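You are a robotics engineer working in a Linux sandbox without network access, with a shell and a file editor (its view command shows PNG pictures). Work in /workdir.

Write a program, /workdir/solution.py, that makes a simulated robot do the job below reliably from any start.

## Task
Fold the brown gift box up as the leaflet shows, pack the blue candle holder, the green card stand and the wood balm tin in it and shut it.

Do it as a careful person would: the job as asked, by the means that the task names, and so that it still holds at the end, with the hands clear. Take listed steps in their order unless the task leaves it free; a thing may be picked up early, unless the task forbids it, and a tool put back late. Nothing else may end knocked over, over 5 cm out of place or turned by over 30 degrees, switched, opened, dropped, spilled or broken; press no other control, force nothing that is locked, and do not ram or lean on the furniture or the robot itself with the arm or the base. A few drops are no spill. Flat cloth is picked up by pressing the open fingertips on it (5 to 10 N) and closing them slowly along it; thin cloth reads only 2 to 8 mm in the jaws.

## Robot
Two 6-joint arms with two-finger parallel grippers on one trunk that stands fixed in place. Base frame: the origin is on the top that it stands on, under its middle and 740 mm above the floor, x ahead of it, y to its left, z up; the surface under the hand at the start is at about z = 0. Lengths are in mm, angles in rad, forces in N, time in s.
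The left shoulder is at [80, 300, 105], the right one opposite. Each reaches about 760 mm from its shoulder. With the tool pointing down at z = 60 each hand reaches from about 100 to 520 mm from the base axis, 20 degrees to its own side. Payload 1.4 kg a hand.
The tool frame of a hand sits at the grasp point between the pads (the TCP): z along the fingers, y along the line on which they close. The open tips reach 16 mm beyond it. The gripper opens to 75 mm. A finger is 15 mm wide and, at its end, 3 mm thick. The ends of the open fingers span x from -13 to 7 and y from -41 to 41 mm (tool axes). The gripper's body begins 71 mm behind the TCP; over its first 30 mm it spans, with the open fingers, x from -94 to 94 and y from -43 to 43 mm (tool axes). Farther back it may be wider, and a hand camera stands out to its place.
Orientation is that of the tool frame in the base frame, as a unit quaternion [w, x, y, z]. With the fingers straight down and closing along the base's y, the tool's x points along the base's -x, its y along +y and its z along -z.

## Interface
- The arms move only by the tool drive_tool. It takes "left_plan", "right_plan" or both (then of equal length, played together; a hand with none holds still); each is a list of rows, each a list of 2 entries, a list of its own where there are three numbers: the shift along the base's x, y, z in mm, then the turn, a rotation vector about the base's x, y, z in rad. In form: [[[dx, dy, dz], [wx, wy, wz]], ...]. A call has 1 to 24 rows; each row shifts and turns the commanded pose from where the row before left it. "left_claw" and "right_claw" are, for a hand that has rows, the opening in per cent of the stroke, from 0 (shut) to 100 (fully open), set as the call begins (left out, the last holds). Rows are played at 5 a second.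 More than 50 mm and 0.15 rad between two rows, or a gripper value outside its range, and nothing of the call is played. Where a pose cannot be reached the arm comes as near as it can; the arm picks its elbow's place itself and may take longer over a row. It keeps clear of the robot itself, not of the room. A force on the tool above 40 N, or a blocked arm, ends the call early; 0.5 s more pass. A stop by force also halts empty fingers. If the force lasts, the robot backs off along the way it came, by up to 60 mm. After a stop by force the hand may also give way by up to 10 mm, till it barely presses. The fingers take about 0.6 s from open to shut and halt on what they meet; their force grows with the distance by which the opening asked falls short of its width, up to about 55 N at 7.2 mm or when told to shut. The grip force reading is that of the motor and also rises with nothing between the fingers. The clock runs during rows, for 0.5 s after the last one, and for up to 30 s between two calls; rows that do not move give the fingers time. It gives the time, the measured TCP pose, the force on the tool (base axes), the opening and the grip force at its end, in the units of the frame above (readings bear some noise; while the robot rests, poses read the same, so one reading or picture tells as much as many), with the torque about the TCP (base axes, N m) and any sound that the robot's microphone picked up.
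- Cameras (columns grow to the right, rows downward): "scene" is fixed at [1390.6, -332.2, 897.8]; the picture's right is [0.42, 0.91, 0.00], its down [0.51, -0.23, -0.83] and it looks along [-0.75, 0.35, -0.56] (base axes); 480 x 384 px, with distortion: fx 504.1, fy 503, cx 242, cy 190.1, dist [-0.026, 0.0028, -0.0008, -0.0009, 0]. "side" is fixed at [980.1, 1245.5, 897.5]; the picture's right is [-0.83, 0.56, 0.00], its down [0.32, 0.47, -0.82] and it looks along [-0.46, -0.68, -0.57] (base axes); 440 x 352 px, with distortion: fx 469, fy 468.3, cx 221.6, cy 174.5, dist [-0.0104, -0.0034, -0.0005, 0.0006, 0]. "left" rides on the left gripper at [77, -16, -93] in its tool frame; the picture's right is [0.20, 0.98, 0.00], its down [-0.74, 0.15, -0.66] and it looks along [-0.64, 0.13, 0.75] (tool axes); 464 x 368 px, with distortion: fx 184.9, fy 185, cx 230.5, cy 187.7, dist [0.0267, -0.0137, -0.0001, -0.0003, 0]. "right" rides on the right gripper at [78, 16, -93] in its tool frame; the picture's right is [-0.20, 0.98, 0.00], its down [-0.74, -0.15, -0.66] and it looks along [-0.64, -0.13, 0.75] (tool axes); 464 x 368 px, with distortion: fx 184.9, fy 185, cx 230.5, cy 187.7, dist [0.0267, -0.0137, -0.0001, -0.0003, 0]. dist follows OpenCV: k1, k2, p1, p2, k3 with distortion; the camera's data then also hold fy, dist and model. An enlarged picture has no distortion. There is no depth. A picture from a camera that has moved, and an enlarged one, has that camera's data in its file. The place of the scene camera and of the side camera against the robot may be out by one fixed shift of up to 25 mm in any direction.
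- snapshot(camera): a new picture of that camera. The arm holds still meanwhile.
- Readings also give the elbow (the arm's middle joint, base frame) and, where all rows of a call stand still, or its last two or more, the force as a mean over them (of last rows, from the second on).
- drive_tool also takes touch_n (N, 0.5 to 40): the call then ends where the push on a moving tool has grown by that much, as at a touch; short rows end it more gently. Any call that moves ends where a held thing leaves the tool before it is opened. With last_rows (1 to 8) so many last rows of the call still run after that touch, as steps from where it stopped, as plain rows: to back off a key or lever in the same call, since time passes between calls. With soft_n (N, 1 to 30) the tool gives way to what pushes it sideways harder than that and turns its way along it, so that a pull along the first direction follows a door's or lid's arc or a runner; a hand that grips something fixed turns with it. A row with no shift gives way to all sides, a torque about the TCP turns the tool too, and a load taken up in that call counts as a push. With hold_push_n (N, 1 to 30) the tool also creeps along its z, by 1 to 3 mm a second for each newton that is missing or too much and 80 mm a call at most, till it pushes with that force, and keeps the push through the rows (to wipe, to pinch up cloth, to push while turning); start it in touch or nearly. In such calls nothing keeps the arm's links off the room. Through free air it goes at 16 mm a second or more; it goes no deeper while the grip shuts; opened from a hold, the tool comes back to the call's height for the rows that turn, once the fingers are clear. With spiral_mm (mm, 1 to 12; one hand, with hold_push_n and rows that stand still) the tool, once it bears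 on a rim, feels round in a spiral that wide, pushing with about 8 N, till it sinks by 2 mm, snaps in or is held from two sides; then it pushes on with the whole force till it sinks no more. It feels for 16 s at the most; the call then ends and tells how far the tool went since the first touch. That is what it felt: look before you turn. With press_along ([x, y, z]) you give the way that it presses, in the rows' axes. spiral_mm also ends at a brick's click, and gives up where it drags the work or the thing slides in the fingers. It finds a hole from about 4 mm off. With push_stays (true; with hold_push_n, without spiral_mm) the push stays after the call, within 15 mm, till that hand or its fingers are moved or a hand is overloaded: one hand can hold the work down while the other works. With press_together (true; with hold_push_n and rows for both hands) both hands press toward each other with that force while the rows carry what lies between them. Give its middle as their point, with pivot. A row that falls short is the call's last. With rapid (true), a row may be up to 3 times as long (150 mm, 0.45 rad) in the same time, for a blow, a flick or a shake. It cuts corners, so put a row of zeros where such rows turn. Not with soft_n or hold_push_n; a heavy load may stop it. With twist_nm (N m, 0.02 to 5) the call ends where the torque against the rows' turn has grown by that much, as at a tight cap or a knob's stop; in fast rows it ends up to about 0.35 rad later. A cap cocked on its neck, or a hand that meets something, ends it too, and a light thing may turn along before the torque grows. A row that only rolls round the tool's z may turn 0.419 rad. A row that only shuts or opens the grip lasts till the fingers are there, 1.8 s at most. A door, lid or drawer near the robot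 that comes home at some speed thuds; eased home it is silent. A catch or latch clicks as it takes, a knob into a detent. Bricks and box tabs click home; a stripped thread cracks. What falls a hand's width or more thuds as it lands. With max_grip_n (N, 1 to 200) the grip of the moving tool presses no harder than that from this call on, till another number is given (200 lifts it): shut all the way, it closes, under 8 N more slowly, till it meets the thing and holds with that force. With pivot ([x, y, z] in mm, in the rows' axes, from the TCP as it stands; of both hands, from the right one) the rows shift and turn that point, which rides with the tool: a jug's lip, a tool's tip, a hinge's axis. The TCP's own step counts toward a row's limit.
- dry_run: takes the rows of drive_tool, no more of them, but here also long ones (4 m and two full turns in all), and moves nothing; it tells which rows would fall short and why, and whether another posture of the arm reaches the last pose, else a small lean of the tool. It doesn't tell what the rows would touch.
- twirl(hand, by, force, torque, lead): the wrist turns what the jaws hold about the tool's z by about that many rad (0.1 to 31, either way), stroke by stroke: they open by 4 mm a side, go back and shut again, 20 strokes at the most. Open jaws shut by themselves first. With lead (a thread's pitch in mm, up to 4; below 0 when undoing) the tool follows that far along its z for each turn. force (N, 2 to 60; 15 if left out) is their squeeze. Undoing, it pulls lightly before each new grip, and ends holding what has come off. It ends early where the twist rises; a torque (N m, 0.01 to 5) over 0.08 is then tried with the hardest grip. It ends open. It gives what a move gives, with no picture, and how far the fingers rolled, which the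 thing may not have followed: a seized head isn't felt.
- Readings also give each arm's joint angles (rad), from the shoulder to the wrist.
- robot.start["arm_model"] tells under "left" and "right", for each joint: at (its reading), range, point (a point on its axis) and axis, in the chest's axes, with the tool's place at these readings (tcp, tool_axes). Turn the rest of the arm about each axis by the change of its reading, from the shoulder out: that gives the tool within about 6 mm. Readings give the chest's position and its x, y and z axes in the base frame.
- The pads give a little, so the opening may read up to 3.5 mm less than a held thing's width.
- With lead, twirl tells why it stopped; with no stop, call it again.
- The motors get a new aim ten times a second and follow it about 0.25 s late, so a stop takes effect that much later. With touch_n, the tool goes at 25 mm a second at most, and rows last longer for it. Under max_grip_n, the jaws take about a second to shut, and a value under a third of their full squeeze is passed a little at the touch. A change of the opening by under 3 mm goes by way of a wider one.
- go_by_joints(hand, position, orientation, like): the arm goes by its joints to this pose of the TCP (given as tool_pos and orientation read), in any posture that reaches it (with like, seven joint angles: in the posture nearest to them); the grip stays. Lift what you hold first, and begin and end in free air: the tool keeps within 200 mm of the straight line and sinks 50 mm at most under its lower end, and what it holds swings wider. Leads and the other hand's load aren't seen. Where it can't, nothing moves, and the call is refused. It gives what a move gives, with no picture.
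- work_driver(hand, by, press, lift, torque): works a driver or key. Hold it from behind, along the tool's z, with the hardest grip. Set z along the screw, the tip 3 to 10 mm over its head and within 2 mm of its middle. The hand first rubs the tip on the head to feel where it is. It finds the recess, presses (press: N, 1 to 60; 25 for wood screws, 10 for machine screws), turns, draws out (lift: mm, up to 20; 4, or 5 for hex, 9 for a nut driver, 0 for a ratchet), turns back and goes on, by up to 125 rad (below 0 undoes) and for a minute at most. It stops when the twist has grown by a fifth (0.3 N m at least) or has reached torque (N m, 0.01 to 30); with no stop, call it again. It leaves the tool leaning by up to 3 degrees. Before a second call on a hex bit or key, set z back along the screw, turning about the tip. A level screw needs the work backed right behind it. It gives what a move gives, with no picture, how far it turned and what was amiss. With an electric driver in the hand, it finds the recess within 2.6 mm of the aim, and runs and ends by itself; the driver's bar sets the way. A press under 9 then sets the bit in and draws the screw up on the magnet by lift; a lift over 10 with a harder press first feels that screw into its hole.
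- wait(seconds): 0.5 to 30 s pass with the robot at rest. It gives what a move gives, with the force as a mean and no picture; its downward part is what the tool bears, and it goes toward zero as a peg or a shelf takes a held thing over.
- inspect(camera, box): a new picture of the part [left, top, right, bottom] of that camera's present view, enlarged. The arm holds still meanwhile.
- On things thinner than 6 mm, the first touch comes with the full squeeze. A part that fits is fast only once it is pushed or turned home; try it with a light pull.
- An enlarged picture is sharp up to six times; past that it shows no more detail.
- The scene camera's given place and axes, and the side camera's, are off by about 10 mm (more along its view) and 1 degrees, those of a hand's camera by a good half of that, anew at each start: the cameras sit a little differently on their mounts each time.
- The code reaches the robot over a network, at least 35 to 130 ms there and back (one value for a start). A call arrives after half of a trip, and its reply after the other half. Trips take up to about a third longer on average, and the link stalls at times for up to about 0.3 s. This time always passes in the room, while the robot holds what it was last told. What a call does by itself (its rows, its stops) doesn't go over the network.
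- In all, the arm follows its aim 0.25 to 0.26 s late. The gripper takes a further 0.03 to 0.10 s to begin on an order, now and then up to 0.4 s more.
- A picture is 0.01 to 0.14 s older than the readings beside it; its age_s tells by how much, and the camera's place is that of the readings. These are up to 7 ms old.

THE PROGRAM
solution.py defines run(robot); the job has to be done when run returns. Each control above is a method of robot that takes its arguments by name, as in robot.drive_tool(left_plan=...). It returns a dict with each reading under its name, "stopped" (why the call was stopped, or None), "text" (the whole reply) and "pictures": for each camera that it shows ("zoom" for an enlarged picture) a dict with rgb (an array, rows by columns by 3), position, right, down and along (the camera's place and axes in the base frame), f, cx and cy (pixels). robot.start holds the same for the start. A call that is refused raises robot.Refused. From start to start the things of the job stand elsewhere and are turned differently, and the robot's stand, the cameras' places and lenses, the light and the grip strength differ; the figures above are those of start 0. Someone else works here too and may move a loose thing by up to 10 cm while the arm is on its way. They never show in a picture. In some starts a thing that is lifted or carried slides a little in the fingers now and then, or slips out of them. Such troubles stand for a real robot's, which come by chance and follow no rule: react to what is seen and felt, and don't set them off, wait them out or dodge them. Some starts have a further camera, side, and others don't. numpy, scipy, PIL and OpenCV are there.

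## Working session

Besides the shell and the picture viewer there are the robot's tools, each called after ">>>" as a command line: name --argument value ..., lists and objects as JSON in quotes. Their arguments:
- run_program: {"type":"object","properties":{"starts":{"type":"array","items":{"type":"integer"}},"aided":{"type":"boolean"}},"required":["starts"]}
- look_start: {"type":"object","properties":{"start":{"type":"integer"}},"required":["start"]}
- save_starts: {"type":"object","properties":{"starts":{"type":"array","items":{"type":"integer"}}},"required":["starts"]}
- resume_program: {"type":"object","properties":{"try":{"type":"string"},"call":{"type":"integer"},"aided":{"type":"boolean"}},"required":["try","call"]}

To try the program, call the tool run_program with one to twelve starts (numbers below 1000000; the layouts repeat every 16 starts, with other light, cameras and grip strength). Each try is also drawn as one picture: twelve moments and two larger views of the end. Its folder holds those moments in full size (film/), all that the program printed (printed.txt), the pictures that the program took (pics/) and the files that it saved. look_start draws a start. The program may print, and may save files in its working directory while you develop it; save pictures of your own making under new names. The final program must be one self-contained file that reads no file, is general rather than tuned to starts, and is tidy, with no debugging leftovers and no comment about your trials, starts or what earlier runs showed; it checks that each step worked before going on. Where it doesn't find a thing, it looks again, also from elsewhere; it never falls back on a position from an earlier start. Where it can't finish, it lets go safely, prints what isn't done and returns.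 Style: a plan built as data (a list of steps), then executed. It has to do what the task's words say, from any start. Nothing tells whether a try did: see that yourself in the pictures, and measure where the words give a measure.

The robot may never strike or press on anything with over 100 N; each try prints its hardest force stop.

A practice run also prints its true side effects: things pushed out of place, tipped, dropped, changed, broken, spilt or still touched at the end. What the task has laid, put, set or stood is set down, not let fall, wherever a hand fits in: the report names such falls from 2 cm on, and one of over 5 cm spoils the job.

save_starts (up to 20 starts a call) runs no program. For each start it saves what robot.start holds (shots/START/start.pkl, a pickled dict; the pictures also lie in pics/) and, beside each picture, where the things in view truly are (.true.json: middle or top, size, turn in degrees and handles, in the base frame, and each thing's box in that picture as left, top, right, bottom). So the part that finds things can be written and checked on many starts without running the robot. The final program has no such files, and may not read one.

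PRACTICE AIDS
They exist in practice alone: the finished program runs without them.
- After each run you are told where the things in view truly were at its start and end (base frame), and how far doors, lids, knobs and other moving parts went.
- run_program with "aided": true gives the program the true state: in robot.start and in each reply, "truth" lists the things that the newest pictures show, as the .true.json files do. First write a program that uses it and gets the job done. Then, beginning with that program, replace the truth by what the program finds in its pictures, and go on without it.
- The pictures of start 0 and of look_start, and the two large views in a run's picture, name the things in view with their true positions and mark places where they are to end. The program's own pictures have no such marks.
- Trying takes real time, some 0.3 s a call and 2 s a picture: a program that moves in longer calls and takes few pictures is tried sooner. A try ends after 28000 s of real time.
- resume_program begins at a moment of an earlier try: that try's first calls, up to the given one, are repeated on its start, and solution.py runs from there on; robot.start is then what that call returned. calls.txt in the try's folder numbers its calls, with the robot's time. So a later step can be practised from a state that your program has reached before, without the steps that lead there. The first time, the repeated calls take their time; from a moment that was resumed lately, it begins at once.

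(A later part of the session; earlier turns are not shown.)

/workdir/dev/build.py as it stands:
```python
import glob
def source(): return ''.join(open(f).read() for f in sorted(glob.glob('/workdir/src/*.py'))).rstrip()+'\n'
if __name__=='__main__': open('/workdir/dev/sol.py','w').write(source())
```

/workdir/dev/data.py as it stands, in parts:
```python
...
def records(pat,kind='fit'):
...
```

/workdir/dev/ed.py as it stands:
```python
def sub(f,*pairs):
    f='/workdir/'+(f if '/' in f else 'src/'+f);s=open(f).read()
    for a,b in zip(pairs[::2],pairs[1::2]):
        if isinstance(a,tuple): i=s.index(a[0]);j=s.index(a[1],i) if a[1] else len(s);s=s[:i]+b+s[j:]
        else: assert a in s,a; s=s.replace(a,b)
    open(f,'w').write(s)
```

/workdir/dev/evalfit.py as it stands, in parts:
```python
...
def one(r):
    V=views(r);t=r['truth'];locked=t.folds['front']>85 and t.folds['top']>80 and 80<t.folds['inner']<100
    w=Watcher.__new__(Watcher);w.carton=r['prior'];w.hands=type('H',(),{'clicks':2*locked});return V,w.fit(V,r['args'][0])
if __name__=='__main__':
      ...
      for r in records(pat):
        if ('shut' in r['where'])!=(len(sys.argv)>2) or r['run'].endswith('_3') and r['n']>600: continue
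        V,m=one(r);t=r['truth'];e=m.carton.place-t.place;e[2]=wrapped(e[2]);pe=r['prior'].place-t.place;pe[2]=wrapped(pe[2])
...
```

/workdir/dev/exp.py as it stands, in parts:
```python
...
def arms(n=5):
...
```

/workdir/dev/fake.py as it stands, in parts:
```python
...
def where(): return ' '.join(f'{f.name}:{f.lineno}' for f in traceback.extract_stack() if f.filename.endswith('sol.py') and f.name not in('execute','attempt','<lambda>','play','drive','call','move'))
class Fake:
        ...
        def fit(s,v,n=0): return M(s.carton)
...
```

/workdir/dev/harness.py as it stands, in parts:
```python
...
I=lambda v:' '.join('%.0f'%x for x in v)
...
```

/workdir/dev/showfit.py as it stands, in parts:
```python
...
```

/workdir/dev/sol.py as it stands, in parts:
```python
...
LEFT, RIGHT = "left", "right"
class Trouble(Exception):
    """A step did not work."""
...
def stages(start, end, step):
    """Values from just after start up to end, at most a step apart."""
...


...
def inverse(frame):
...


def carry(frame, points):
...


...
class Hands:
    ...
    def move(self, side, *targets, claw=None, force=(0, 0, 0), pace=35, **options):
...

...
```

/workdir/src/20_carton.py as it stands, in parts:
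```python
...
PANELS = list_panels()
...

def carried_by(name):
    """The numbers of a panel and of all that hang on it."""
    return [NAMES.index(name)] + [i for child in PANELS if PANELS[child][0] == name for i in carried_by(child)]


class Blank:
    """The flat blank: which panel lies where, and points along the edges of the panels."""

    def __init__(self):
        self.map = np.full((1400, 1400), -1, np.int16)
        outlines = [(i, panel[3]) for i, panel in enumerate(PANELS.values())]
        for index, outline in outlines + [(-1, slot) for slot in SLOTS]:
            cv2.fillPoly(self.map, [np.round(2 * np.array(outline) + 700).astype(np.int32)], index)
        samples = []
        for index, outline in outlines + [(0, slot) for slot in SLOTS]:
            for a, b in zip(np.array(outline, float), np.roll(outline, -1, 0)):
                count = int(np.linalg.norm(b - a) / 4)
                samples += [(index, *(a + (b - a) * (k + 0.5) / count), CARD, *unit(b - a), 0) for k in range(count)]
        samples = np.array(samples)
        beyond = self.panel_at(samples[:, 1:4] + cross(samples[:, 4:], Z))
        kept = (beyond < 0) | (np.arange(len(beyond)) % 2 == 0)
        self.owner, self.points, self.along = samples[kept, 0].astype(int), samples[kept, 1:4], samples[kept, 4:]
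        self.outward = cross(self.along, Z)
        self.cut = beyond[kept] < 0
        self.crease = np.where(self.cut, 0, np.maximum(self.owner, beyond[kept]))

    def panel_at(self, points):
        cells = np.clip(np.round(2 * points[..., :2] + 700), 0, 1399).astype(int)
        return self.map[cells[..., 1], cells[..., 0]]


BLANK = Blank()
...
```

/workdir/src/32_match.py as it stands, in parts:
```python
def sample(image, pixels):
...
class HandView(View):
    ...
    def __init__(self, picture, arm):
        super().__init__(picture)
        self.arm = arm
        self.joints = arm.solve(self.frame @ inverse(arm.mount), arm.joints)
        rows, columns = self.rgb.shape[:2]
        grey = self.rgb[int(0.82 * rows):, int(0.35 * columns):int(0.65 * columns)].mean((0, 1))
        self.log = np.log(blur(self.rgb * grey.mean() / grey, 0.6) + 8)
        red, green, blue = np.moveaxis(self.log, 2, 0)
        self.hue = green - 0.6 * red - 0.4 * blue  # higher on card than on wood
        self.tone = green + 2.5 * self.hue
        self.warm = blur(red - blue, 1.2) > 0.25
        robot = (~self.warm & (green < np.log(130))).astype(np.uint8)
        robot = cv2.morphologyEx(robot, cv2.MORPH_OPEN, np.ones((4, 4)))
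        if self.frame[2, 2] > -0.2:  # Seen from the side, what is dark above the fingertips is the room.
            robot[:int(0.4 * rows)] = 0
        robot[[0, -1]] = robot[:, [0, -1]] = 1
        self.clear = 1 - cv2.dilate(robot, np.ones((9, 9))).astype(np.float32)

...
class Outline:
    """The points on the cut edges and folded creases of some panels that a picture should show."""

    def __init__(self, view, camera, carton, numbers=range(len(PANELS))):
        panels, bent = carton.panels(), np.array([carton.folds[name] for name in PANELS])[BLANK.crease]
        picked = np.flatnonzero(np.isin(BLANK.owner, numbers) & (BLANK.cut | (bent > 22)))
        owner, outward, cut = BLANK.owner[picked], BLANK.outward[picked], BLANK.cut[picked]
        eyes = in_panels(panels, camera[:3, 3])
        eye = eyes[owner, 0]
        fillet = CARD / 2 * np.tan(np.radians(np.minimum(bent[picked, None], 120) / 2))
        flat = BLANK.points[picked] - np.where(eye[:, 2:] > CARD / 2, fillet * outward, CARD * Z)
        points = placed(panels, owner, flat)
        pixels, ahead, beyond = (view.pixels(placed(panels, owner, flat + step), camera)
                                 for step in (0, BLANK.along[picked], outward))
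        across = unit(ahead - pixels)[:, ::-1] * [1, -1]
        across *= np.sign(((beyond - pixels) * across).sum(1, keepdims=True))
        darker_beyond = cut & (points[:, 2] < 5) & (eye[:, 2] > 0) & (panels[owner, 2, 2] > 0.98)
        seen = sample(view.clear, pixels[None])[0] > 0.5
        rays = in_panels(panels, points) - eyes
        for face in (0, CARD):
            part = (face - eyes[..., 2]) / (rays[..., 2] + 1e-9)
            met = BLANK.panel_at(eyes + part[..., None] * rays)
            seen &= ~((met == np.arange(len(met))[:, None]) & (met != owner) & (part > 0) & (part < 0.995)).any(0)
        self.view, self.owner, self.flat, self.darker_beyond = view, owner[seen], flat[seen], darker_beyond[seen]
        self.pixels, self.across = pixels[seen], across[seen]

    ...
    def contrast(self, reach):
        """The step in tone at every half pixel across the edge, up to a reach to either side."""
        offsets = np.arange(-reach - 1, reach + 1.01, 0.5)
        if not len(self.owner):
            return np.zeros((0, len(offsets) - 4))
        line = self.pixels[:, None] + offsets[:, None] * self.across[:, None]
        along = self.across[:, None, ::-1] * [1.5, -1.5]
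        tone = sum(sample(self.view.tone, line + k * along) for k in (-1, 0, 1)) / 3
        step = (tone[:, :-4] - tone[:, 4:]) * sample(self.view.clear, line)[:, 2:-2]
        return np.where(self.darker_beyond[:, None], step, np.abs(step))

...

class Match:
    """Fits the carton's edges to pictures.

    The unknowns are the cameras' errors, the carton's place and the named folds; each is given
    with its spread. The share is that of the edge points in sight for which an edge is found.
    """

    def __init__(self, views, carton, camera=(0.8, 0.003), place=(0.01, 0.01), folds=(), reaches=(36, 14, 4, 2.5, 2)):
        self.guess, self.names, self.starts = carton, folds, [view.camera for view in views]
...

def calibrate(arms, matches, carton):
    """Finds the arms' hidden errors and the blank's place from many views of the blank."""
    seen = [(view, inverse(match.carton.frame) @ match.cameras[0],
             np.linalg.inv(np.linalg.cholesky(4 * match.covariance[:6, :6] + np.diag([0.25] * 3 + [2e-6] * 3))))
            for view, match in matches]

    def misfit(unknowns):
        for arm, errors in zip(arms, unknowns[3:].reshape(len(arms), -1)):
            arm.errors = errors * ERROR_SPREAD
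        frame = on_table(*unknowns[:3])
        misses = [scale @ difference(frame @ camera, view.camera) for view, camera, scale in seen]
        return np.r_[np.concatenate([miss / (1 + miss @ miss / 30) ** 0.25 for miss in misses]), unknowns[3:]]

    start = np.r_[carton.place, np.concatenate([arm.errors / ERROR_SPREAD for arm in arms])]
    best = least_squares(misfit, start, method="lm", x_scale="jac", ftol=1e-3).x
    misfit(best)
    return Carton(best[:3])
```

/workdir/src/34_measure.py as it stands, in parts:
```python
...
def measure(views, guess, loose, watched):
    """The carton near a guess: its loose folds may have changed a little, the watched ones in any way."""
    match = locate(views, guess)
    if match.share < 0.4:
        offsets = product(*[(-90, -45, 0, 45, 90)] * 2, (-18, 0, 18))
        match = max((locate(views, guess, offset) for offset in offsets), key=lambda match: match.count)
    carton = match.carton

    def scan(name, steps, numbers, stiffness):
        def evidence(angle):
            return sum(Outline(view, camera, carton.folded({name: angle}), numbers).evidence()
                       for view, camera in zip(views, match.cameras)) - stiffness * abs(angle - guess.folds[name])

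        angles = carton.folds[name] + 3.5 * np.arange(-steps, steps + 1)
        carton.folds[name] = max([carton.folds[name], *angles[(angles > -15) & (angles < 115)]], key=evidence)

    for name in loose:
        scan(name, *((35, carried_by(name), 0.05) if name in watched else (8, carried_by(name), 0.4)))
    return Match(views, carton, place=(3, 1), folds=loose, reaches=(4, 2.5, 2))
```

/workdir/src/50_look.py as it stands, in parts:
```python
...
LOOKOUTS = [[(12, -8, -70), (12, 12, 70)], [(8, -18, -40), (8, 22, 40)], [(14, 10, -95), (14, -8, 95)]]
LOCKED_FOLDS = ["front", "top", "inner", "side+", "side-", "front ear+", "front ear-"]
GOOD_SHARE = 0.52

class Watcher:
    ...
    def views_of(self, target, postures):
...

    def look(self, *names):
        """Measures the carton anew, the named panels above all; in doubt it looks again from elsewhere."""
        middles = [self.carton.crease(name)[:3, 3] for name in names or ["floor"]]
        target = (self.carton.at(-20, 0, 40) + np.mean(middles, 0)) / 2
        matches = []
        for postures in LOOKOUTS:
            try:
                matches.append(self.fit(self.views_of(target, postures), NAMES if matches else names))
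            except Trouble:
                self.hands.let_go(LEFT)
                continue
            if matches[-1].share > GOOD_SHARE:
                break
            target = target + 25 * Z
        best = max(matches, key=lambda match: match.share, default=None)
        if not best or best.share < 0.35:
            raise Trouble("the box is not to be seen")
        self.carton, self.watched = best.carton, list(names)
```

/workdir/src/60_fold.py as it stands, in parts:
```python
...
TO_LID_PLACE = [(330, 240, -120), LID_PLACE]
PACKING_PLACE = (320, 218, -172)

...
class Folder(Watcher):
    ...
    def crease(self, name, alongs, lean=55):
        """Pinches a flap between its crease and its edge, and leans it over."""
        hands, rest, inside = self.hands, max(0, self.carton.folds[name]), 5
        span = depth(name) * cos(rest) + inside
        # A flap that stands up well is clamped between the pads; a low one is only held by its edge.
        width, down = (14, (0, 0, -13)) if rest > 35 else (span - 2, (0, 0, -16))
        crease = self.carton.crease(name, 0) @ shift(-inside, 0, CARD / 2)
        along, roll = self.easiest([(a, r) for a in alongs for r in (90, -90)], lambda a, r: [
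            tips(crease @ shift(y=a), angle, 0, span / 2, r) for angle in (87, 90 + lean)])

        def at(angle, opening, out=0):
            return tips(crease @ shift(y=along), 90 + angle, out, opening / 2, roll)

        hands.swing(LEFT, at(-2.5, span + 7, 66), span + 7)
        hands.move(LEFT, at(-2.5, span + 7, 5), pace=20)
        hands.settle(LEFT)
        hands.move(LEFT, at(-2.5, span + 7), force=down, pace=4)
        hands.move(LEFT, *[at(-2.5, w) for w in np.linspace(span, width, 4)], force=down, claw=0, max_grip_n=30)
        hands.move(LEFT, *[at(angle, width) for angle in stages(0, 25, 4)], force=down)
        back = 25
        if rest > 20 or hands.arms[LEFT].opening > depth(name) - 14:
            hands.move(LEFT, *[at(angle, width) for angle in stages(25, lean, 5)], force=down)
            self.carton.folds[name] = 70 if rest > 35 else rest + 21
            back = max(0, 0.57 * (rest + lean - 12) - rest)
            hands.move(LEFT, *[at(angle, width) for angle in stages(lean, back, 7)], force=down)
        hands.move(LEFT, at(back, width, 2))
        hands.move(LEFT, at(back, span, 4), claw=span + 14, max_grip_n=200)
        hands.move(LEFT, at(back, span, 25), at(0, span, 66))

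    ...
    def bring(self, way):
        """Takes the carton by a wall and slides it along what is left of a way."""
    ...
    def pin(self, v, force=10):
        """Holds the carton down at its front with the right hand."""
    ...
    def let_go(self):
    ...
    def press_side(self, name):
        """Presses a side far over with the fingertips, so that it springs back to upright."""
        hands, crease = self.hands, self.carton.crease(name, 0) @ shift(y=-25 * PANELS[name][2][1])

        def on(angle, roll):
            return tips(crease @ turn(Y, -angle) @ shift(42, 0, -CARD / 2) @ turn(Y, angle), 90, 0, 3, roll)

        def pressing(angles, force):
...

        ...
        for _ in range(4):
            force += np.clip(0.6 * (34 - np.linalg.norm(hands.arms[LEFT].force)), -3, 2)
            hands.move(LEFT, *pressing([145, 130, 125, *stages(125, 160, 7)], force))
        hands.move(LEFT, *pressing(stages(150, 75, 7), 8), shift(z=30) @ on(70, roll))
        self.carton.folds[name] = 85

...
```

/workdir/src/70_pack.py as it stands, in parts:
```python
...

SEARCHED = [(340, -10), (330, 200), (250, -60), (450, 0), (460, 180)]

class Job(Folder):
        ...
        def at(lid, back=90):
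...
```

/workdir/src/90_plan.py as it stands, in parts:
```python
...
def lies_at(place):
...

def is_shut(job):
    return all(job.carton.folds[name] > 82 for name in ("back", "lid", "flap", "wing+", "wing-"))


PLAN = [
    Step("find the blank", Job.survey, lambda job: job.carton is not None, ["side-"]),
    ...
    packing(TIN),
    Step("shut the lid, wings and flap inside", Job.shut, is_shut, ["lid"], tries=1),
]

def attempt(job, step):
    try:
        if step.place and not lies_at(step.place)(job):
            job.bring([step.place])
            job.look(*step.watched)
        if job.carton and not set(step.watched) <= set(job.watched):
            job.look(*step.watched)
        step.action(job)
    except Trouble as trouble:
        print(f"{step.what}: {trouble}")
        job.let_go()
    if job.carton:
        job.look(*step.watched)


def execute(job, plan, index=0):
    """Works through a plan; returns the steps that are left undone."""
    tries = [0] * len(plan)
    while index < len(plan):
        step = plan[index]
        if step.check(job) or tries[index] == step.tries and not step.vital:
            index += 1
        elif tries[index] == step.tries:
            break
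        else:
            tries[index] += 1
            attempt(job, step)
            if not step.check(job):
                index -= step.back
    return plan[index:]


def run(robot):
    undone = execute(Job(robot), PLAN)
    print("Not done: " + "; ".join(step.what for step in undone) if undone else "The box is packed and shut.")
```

View /workdir/pics/m0.png

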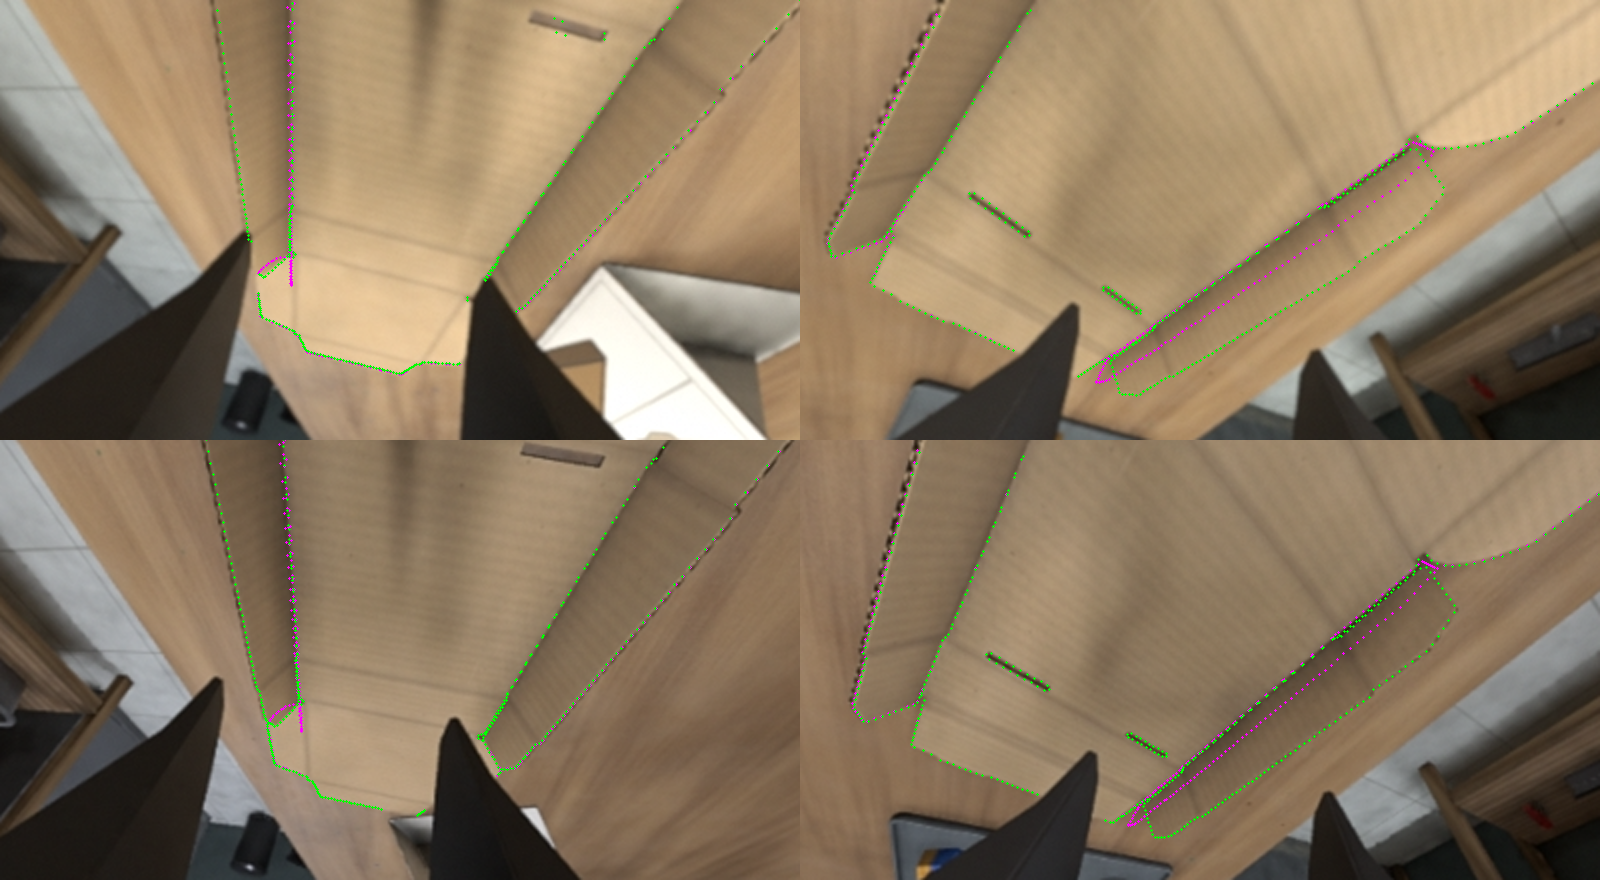

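```bash
cd /workdir; python3 - <<'E'
import sys; sys.path.insert(0,'dev')
from ed import sub
sub('32_match.py',"self.tone = green + 2.5 * self.hue","self.tone = np.dstack([green, 3.5 * self.hue])",
("        step = (tone[:, :-4]","class Match"),'''        step = (tone[:, :-4] - tone[:, 4:]) * sample(self.view.clear, line)[:, 2:-2, None]
        return np.where(self.darker_beyond[:, None], step @ (1, 0.7), np.linalg.norm(step, axis=2))

    def evidence(self):
        """How well the picture bears the outline out; no spot of the picture counts twice."""
        _, cell, sharing = np.unique(self.pixels // 4 @ (1, 1000), return_inverse=True, return_counts=True)
        return ((np.tanh(self.contrast(1.5).max(1).clip(0) / 0.2) - 0.45) / sharing[cell]).sum()


''',"carton, numbers=range(len(PANELS))):","carton):","np.isin(BLANK.owner, numbers) & (BLANK.cut | (bent > 22))","BLANK.cut | (bent > 22)","of some panels that","that")
sub('34_measure.py',"steps, numbers, stiffness","steps, stiffness",", numbers).evidence()",").evidence()","(35, carried_by(name), 0.05)","(35, 0.05)","(8, carried_by(name), 0.4)","(8, 0.3)","angles < 115","angles < 108")
sub('20_carton.py',("def carried_by","class Blank"),"")
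sub('dev/evalfit.py',"w.carton=r['prior'];","w.carton=r['prior'];w.carton.folds['side+']=70 if w.carton.folds['side+']>100 else w.carton.folds['side+'];",
"if ('shut' in r['where'])!=(len(sys.argv)>2) or","if 'shut' in r['where'] or r['step']==(24 if r['run']<'066' else 23) or")
E
python3 dev/build.py; cd dev; (python3 evalfit.py '066*10[013],065*9' > /tmp/a.txt &  python3 evalfit.py '066*10[67],066*111' > /tmp/b.txt; wait); cat /tmp/a.txt /tmp/b.txt | cut -c1-130
```

```text
066_100 242 6 [-1.5 -1.6  0.6] pr -1 -0 1 0.84 604 fe+:-2>-1/-8
066_100 258 6 [-1.3 -1.2 -0. ] pr 2 -4 -1 0.86 629 fe+:-2>-0/-8
066_100 578 18 [ 0.6 -1.2 -0.1] pr 5 2 0 0.79 743 flap:24>32/25
066_100 596 18 [-1.  -2.2  0.2] pr -9 -9 -0 0.74 745 flap:53>59/72
066_100 625 19 [-1.2 -0.4  0.6] pr 2 2 0 0.73 731 flap:66>64/71
066_100 656 20 [-0.2 -1.4  0.6] pr -1 -1 1 0.73 668 flap:64>62/71
066_100 687 21 [-0.3 -1.2  0.6] pr -0 -1 1 0.72 654 flap:62>62/71
066_100 718 22 [-0.4 -0.8  0.6] pr -0 -1 1 0.71 644 flap:61>61/71
066_103 245 4 [-3.8  3.5 -0.3] pr -36 17 8 0.75 467 
065_9 356 12 [2.9 9.7 1.4] pr 25 0 4 0.53 403 front:90>106/53 fe+:84>96/85 be+:82>73/65 fe-:84>95/85 be-:84>83/68
065_9 372 7 [-2.8 -0.4  0.7] pr 1 -2 2 0.72 519 fe-:85>91/85
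109 1.1761649726727688
[[-2.7 -2.2 -1.3 -0.4  0.5]
 [-1.9 -1.6 -0.3  1.5  2.3]
 [-0.4 -0.3  0.3  0.9  1.1]
 [71.  73.4 81.  88.5 93.2]
 [-4.8 -2.9 -0.4  2.2  5.2]]
066_106 217 4 [-4.2  1.2 -0.3] pr -0 0 -0 0.71 407 
066_106 734 19 [-1.7 -0.9  0.7] pr 2 2 0 0.76 771 flap:60>57/66
066_106 765 20 [-1.  -1.5  0.5] pr -2 -1 1 0.77 699 flap:57>55/66
066_106 796 21 [-0.9 -1.1  0.6] pr -1 -1 0 0.76 677 flap:55>55/66
066_106 827 22 [-0.7 -0.7  0.6] pr -1 -1 1 0.78 705 flap:55>55/66
066_106 858 22 [-1.1 -0.6  0.6] pr -1 -1 1 0.75 694 flap:53>53/66
066_107 265 6 [-1.4  0.5  0.2] pr -2 -1 0 0.87 586 fe+:-2>-0/-8
066_107 281 6 [-1.5 -1.   0.2] pr 1 -2 -1 0.81 549 be-:-2>-0/-6
066_107 595 18 [-0.4 -0.7 -0.1] pr 6 4 -0 0.81 758 flap:26>30/23
066_107 613 18 [-0.8 -1.1 -0.2] pr -12 -5 -1 0.81 795 flap:51>62/72
066_107 642 19 [-2.3 -0.5  0.1] pr 1 4 -1 0.69 745 flap:73>65/72
066_107 673 20 [-1.2 -1.4  0.1] pr -2 -0 0 0.71 686 flap:65>63/72
066_107 704 21 [-0.8 -1.1  0.2] pr -1 -1 0 0.73 708 flap:63>63/72
066_107 735 22 [-1.3 -0.9  0.2] pr -1 -1 0 0.72 695 flap:63>62/72
066_111 279 6 [-1.1 -1.1 -0.7] pr -1 -1 -1 0.85 478 fe+:-2>-2/-10
066_111 295 6 [-1.3 -1.1  0.3] pr 1 -3 -1 0.80 481 fe+:-1>-1/-10 be-:1>1/-5
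066_111 642 18 [-0.8 -0.5  0. ] pr 6 6 0 0.83 771 flap:25>31/25
066_111 660 18 [-0.8 -0.9 -0.7] pr -11 -7 -1 0.83 803 flap:52>63/72
066_111 689 19 [-1.5 -1.2  0.3] pr 3 0 -0 0.77 777 flap:73>64/72
066_111 720 20 [-0.8 -2.   0.2] pr -2 -1 0 0.77 694 flap:64>63/72
066_111 782 22 [-1.  -0.6  0.1] pr -1 -0 0 0.76 692 flap:61>62/72
133 0.8937286416390785
[[-2.2 -1.7 -0.9 -0.2  0.3]
 [-1.8 -1.5 -0.6  0.5  1.1]
 [-0.7 -0.5  0.   0.4  0.7]
 [71.1 74.9 80.8 86.5 91.9]
 [-4.6 -3.  -0.2  1.8  4.8]]
```

```bash
cd /workdir/dev; python3 showfit.py '066_111:642:flap' '066_111:660:flap'; cd ..; ./f 066_start107 778 790; ./f 066_start106 168 178;  ./f 066_start103 219 228; ./f 066_start111 197 205;  grep -E "^(16|17|18|22) " runs/066_start106/out.txt | cut -c1-3,26-
```

```text
779 :1370 L 1 1 -0 F -0 0 1 o0 | 295 217 -172 
780 :1371 L -2 -2 0 F 1 0 2 o0 | 295 217 -172 flap=90
781 :1372 :1349 L -0 -3 1 F 2 0 2 o0 R -0 -0 0 F -2 -1 1 o5 | 297 217 -173 flap=108 lid=68
782 :1373 :1349 L 1 -2 1 F 2 0 1 o0 R -0 -1 1 F -2 1 3 o5 | 297 218 -173 flap=106 lid=80
783 :1374 L 27 -3 -32 F 0 -0 -2 o0 | 295 219 -172 flap=95 left hand out of reach, approached as far as the arm : row 1 (row 1: the arm would meet the r
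784 :1048 :784 L 0 1 0 F -2 0 1 o0 | 294 219 -172 
785 :1048 :785 L 1 0 -1 F 1 1 -2 o0 | 294 219 -172 
786 :1048 :786 L -1 -0 -2 F -0 -1 -1 o0 | 294 219 -172 
787 :1049 :784 R -1 1 -4 F -2 -0 -3 o5 | 294 218 -172 back=89
788 :1049 :785 R -1 1 -3 F -1 -2 -0 o30 | 293 219 -172 back=86 flap=72 lid=73 w+=140
789 :1049 :786 R -0 -0 -4 F -1 -2 -2 o27 | 287 185 -172 w+=126
790 :1049 :788 R 2 2 -7 F 0 0 -3 o27 | 281 185 -175 lid=63

170 :954 L 0 -0 1 F 1 -5 -1 o59 | 387 318 -103 
171 :955 L 0 0 0 F -1 2 -0 o59 | 387 318 -103 
172 :956 :767 L 0 -1 -1 F -0 -2 -0 o59 | 387 318 -103 
173 :957 L -1 -1 -4 F -0 -1 22 o58 | 387 318 -103 
174 :958 L -0 4 -0 F -2 5 8 o48 | 389 318 -103 s+=23 STOP 2 
175 :1048 :784 L 0 -1 -4 F 1 -2 -1 o49 | 388 318 -103 
176 :1048 :785 L 0 -1 -4 F 1 -2 -1 o71 | 388 318 -103 
177 :1048 :786 L 1 -2 -4 F 1 -4 -0 o71 | 388 318 -103 
178 :1048 :788 L -0 -3 -5 F -0 -1 -2 o71 | 388 318 -103 

220 :1069 :1037 R -1 -1 -1 F -1 -1 2 o0 | 369 304 -102 
221 :1069 :1038 R 1 2 1 F -0 0 2 o0 | 369 304 -102 
222 :1069 :1039 R 4 -1 -7 F 3 1 12 o0 | 369 304 -102 
223 :1070 L -1 -2 1 F -0 2 1 o0 | 369 304 -102 
224 :1071 L -1 -4 2 F -0 0 1 o0 | 369 304 -102 
225 :1072 L 0 -6 2 F 4 -6 31 o0 | 369 304 -102 be-=-12 fe-=-12 s-=144
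226 :1075 L -1 -8 7 F 1 -1 8 o0 | 369 304 -102 s-=142 STOP 9 
227 :1048 :784 L -0 -2 -3 F -0 -2 3 o0 | 377 301 -104 be-=-3 fe-=-3 s-=128
228 :1048 :785 L 1 3 -4 F 0 -0 -1 o0 | 400 289 -109 s-=99

197 :1069 :1038 R 0 1 1 F -1 -0 2 o0 | 371 324 -104 
198 :1069 :1039 R 3 0 -6 F 1 -1 10 o0 | 371 324 -104 
199 :1070 L -0 -0 0 F -1 1 1 o0 | 371 324 -104 
200 :1071 L -1 0 2 F 0 1 1 o0 | 371 324 -104 
201 :1072 L 1 -3 3 F 3 -5 33 o0 | 371 324 -104 be-=-13 fe-=-13 s-=144
202 :1075 L 2 -2 4 F 3 -6 31 o0 | 371 324 -104 
203 :1075 L -2 -3 8 F 2 -1 10 o0 | 372 324 -104 be-=-18 fe-=-17 STOP 9 
204 :1048 :784 L -0 -1 -3 F 1 -2 2 o0 | 372 324 -104 be-=-12 fe-=-12 s-=140
205 :1048 :785 L 0 -2 -4 F 0 -1 0 o0 | 380 320 -105 be-=-5 fe-=-5 s-=126

16 n519 t847 c1 | 247 227 -144 
16 n542 t880 c1 | 246 227 -144 
16 n560 t911 c1 | 241 231 -141 w+=25
16 n578 t940 c1 | 244 225 -140 w+=65
17  n608 t980 c2 | 244 224 -141 
17  n626 t1010 c1 | 243 224 -140 w-=20
17  n644 t1039 c1 | 239 232 -139 w-=69
18 1077 c2 | 233 227 -139 flap=13 w-=61
18 1110 c1 | 240 226 -138 flap=40
18 1138 c1 | 238 228 -139 flap=66 w+=63
22  n827 t1322 c1 | 328 216 -172  ERR -1 -1 1 {'flap': -13}
22  n858 t1365 c1 | 328 216 -172  ERR -1 0 0 {'flap': -12}
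```

View /workdir/pics/m0.png

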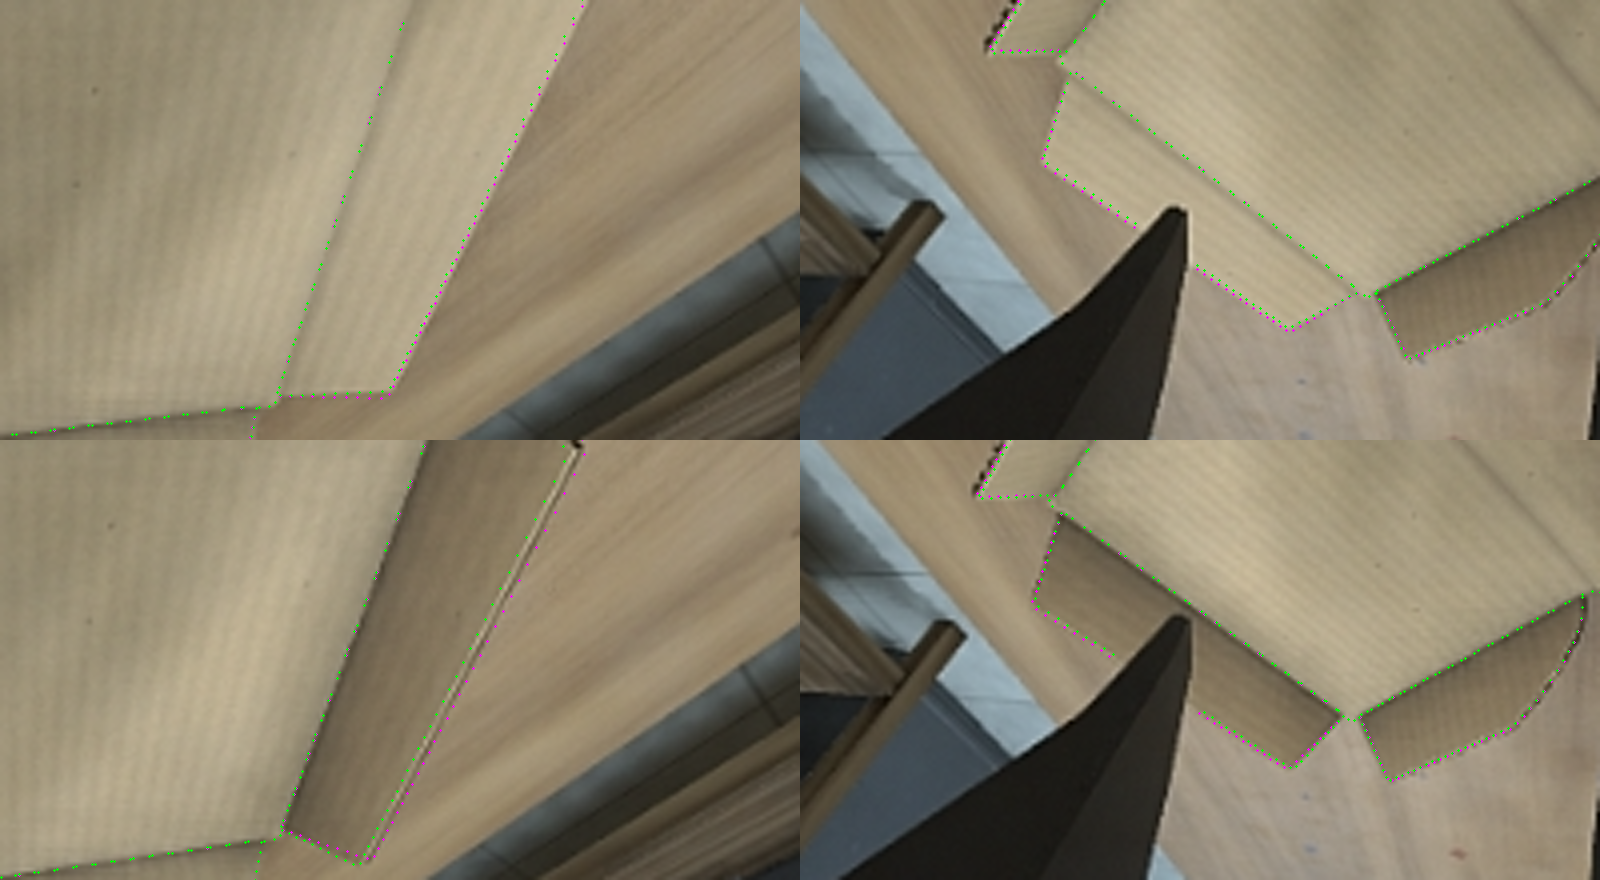

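```bash
cd /workdir; ./f 066_start106 803 815; cd dev; python3 - <<'E'
from data import *
for r in records('066*106','find'):
    if r['n']>797: t=r['things']['wood balm tin'];print(r['n'],t['centre'],t['tilt'],I(carry(inverse(r['truth'].frame)@r['G'],t['centre'])))
E
cd ..; for d in runs/066*; do grep -E "crease:95[78]" $d/trace.txt | sed -E 's/.*crease:957 L [^F]*F [-0-9]+ [-0-9]+ ([-0-9]+).*/\1/; s/.*crease:958 L [^F]*F [-0-9]+ [-0-9]+ ([-0-9]+) .*stopped.*/STOP,/;s/.*crease:958 L [^F]*F [-0-9]+ [-0-9]+ ([-0-9]+) .*/>\1,/' | tr -d '\n'; echo; done; for d in runs/066*; do grep -E "press_side:107[256]" $d/trace.txt | sed -E 's/.*press_side:107[25] L [^F]*F [-0-9]+ [-0-9]+ ([-0-9]+).*/\1 /; s/.*:1076.*(s.=[0-9]+).*/\1, /' | tr -d '\n'; echo; done; grep -E "^ *783" -A1 runs/066_start107/calls.txt | cut -c1-300
```

```text
804 :1278 :1267 L 2 2 2 F 1 -2 0 o75 | 328 216 -172 
807 :1278 :1270 L 3 0 -1 F -3 4 0 o75 | 328 216 -172 
808 :1280 L 1 2 1 F 0 -1 1 o75 | 328 216 -172 
809 :1281 :760 L 1 2 1 F -0 2 2 o48 | 328 216 -172 
810 :1282 L -12 127 -1 F 2 -2 -1 o0 | 328 216 -172  STOP 8 
811 :1048 :784 L -1 1 0 F 2 -1 -1 o0 | 328 216 -172 
812 :1048 :785 L -1 1 -0 F 1 -2 -1 o0 | 328 216 -172 
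813 :1048 :786 L -2 1 -2 F 1 -1 -2 o0 | 328 216 -172 
814 :1049 :784 R -1 -0 -0 F 1 0 -1 o75 | 328 216 -172 
815 :1049 :785 R -1 -1 -1 F 2 0 -1 o75 | 328 216 -172 

803 [422.0, -40.0, 14.0] 0 -57 267 14
806 [422.0, -40.0, 14.0] 0 -57 267 14
834 [387.0, -26.0, 14.0] 0 -25 248 14
837 [387.0, -26.0, 14.0] 0 -25 248 14
851 [368.0, 189.0, 13.0] 0 -36 32 13
23>22,22>24,23>24,23>25,23>23,24>24,22>26,21>22,23>22,24>24,
24>22,22>24,22>22,23>23,
22>21,24>23,23>23,24>24,22>19,
22>23,22>23,23>22,22STOP,#   !! 174 crease:958 stopped in row 2 (left hand): the force on the tool passed its limit at 40 N (the readings are from after the 24>25,23STOP,#   !! 501 crease:958 stopped in row 3 (left hand): the force on the tool passed its limit at 40 N (the readings are from after the 23STOP,#   !! 524 crease:958 stopped in row 4 (left hand): the force on the tool passed its limit at 40 N (the readings are from after the 23>23,23>24,22STOP,#   !! 590 crease:958 stopped in row 3 (left hand): the force on the tool passed its limit at 40 N (the readings are from after the 21>21,21>23,24>25,23>22,20>19,
25>23,24>24,23>24,22STOP,#   !! 174 crease:958 stopped in row 4 (left hand): the force on the tool passed its limit at 40 N (the readings are from after the 24>25,23>24,22>24,24>24,18>22,24>23,23>25,
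22>24,23>30,23>22,23>23,24>22,24STOP,#   !! 520 crease:958 stopped in row 2 (left hand): the force on the tool passed its limit at 40 N (the readings are from after the 24>24,21>24,22>21,20>18,24>23,23>24,
31 34 33 34 32 s-=84, 28 35 34 32 34 s+=86, 
32 34 33 33 32 s-=85, 
31 8 #   !! 226 press_side:1075 stopped in row 9 (left hand): the force on the tool passed its limit at 42 N (the readings are from after the 
28 31 34 32 32 s-=84, 28 34 32 33 34 s+=86, 
30 35 35 32 30 s-=85, 28 34 32 33 35 s+=86, 
33 31 10 #   !! 203 press_side:1075 stopped in row 9 (left hand): the force on the tool passed its limit at 43 N (the readings are from after the 28 35 33 35 33 s+=85, 28 34 34 33 34 s+=88, 
783 1211.2 s drive_tool
784 1211.9 s drive_tool
```

```bash
cd /workdir; ./e | grep ==; python3 - <<'E'
import sys; sys.path.insert(0,'dev')
from ed import sub
sub('50_look.py',("    def look(self",""),'''    def look(self, *names, doubt=False):
        """Measures the carton anew, the named panels above all; in doubt it looks again from elsewhere."""
        middles = [self.carton.crease(name)[:3, 3] for name in names or ["floor"]]
        target = (self.carton.at(-20, 0, 40) + np.mean(middles, 0)) / 2
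        bent = [name for name in PANELS if name in names or self.carton.folds[name] > 15]
        views, match = [], None
        for postures in LOOKOUTS:
            try:
                views += self.views_of(target, postures)
            except Trouble:
                self.hands.let_go(LEFT)
            if len(views) > 2 * doubt:
                match = self.fit(views, bent if len(views) > 2 else names)
                if match.share > GOOD_SHARE:
                    break
        if not match or match.share < 0.35:
            raise Trouble("the box is not to be seen")
        self.carton, self.watched = match.carton, names


''',"GOOD_SHARE = 0.52","GOOD_SHARE = 0.58")
sub('90_plan.py',("def attempt","def run"),'''def attempt(job, step):
    doubt = False
    try:
        if step.place and not lies_at(step.place)(job):
            job.bring([step.place])
            job.look(*step.watched)
        if job.carton and not set(step.watched) <= set(job.watched):
            job.look(*step.watched)
        step.action(job)
    except Trouble as trouble:
        print(f"{step.what}: {trouble}")
        job.let_go()
        doubt = True
    if job.carton:
        job.look(*step.watched, doubt=doubt)


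def execute(job, plan, index=0):
    """Works through a plan; returns the steps that are left undone."""
    tries = [0] * len(plan)
    try:
        while index < len(plan):
            step = plan[index]
            if step.check(job) or tries[index] == step.tries and not step.vital:
                index += 1
            elif tries[index] == step.tries:
                break
            else:
                tries[index] += 1
                attempt(job, step)
                if not step.check(job):
                    index -= step.back
    except Trouble as trouble:
        print(f"Giving up: {trouble}")
        job.let_go()
    return plan[index:]


''',"tries=8","tries=12",('def is_shut','PLAN = ['),'''def is_shut(job):
    return all(job.carton.folds[name] > (85 if name in ("back", "lid") else 55) for name in COVER)


''','is_shut, ["lid"]','is_shut, COVER')
sub('70_pack.py',"SEARCHED =",'COVER = ["back", "lid", "flap", "wing+", "wing-"]\nSEARCHED =')
sub('60_fold.py',"(span - 2, (0, 0, -16))","(span - 2, (0, 0, -14.5))",
"""            force += np.clip(0.6 * (34 - np.linalg.norm(hands.arms[LEFT].force)), -3, 2)
            hands.move(LEFT, *pressing([145, 130, 125, *stages(125, 160, 7)], force))
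""","""            force += np.clip(0.6 * (33 - np.linalg.norm(hands.arms[LEFT].force)), -3, 1.5)
            try:
                hands.move(LEFT, *pressing([145, 130, 125, 132, *stages(132, 160, 4)], force))
            except Trouble:
                force -= 4
                self.pin(-40)
""","PACKING_PLACE = (320,","PACKING_PLACE = (338,")
sub('dev/evalfit.py',"w.fit(V,r['args'][0])","w.fit(V,[n for n in PANELS if n in r['args'][0] or w.carton.folds[n]>15] if 'all' in sys.argv else r['args'][0])",
"r['step']==(24 if r['run']<'066' else 23)","(r['step']==(24 if r['run']<'066' else 23))!=('end' in sys.argv)")
E
python3 dev/build.py; cd dev; (python3 evalfit.py '066*,065*8' all end > /tmp/a.txt;python3 fake.py 4 99 1 | grep -E "^(19|2)" >> /tmp/a.txt )&  python3 evalfit.py '066*10[06]' all | grep -v " flap:[0-9>/]*$" > /tmp/b.txt; wait; cat /tmp/a.txt /tmp/b.txt | cut -c1-130
```

```text
== runs/066_start100 steps: 0 1x2 2 3x2 4 5 6 7 8 9 11 13 14 15 16x2 17x2 18x2 19 20 21 22 23 
== runs/066_start101 steps: 0 1x2 2 3x2 4 6x2 7x2 8 9 11x3 
== runs/066_start103 steps: 0 1x2 2 3x3 4x2 6x2 7x2 8x2 9x2 10 11x3 
== runs/066_start106 steps: 0 1x2 2 3x3 4 5 6 7 8 9 11 13 14 15 16x4 17x3 18x3 19 20 21 22x2 23 
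== runs/066_start107 steps: 0 1x2 2 3x3 4 5 6 7 8 9 11 13 14 15 16x2 17x2 18x2 19 20 21 22 23 
== runs/066_start111 steps: 0 1x2 2 3x2 4 5x2 6 7 8 9 11 13 14 15 16x3 17x3 18x2 19 20 21 22 23 
066_100 725 23 [-0.8 -0.4  0.6] pr -0 -1 1 0.72 730 flap:61>64/71
066_100 784 23 [-1.6 -2.2 -0.1] pr -0 10 5 0.61 324 flap:90>74/90 w+:90>95/103 w-:88>80/88
066_106 865 23 [-1.4 -0.9  0.7] pr -1 0 0 0.79 799 flap:53>57/66
066_106 924 23 [-1.1 -1.9  0. ] pr 1 6 3 0.59 356 flap:90>71/88 w+:90>97/103 be-:92>99/90 w-:88>82/88
066_107 742 23 [-1.6 -0.8  0.2] pr -1 -1 0 0.75 783 flap:63>64/72
066_107 801 23 [14.2 11.4 -0.1] pr -17 28 20 0.26 118 back:91>109/82 flap:64>91/73 w+:170>170/104
066_107 808 23 [ 98.6 -19.1   2.9] pr -17 28 20 0.23 135 back:91>101/82 lid:65>74/61 be+:90>96/90 w+:170>91/104 be-:91>97/89
066_107 815 23 [ 7.  -1.5 -0.4] pr -17 28 20 0.61 258 back:91>92/82 lid:65>51/61 w+:170>170/104
066_111 789 23 [-1.7 -1.1  0.3] pr -1 -1 0 0.79 787 flap:62>65/72
066_111 848 23 [-1.8 -3.6 -0.5] pr -0 13 5 0.55 295 flap:90>68/90 w+:90>93/103 w-:89>106/88
065_8 710 24 [-1.7 -2.9  0.1] pr 2 7 3 0.52 322 flap:90>61/90 w+:90>94/103 be-:92>79/92 w-:87>107/88
11 5.337691675532948
[[ -1.8  -1.7  -1.4  14.2  81.8]
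 [-16.   -3.6  -1.5  -0.4   9.1]
 [ -0.5  -0.4   0.1   0.7   2.4]
 [ 23.5  26.3  60.6  79.2  79.3]
 [ -4.2  -4.1   3.   19.4  56.3]]
19 raise_back:1220 slide:995 left room -397 z 31 [82. 72. -4.]
19 raise_back:1225 near {'side-/stalk': 3}
23 shut:1358 hold_lid:1300 hold_wing:1210 swing:750 left room -2 z 125 [ 82.  73. -12.]
23 shut:1367 tuck:1351 near {'flap/body': -8, 'wing-/column': 3, 'wing-/body': 2}
23 shut:1369 low 12
23 shut:1372 swing:750 leaflet 32 upper
23 shut:1373 leaflet 27 upper
23 shut:1374 tuck:1351 leaflet 35 upper
23 shut:1376 leaflet 25 upper
23 shut:1381 low 9
23 shut:1383 low 12
23 shut:1383 low 8
23 shut:1384 low 11
23 shut:1384 right room 3 z 72 [-86.  52. -81.]
066_100 242 6 [-1.5 -1.6  0.6] pr -1 -0 1 0.84 604 fe+:-2>-1/-8
066_100 258 6 [-1.3 -1.2 -0. ] pr 2 -4 -1 0.86 629 fe+:-2>-0/-8
066_106 217 4 [-4.2  1.2 -0.3] pr -0 0 -0 0.71 407 
88 1.333702333948829
[[-2.1 -1.7 -0.9 -0.   0.6]
 [-2.  -1.7 -0.8  0.2  0.8]
 [-0.4 -0.3  0.3  0.7  0.9]
 [70.9 73.4 80.2 86.4 90.7]
 [-5.  -2.7 -0.2  2.4  4.3]]
```

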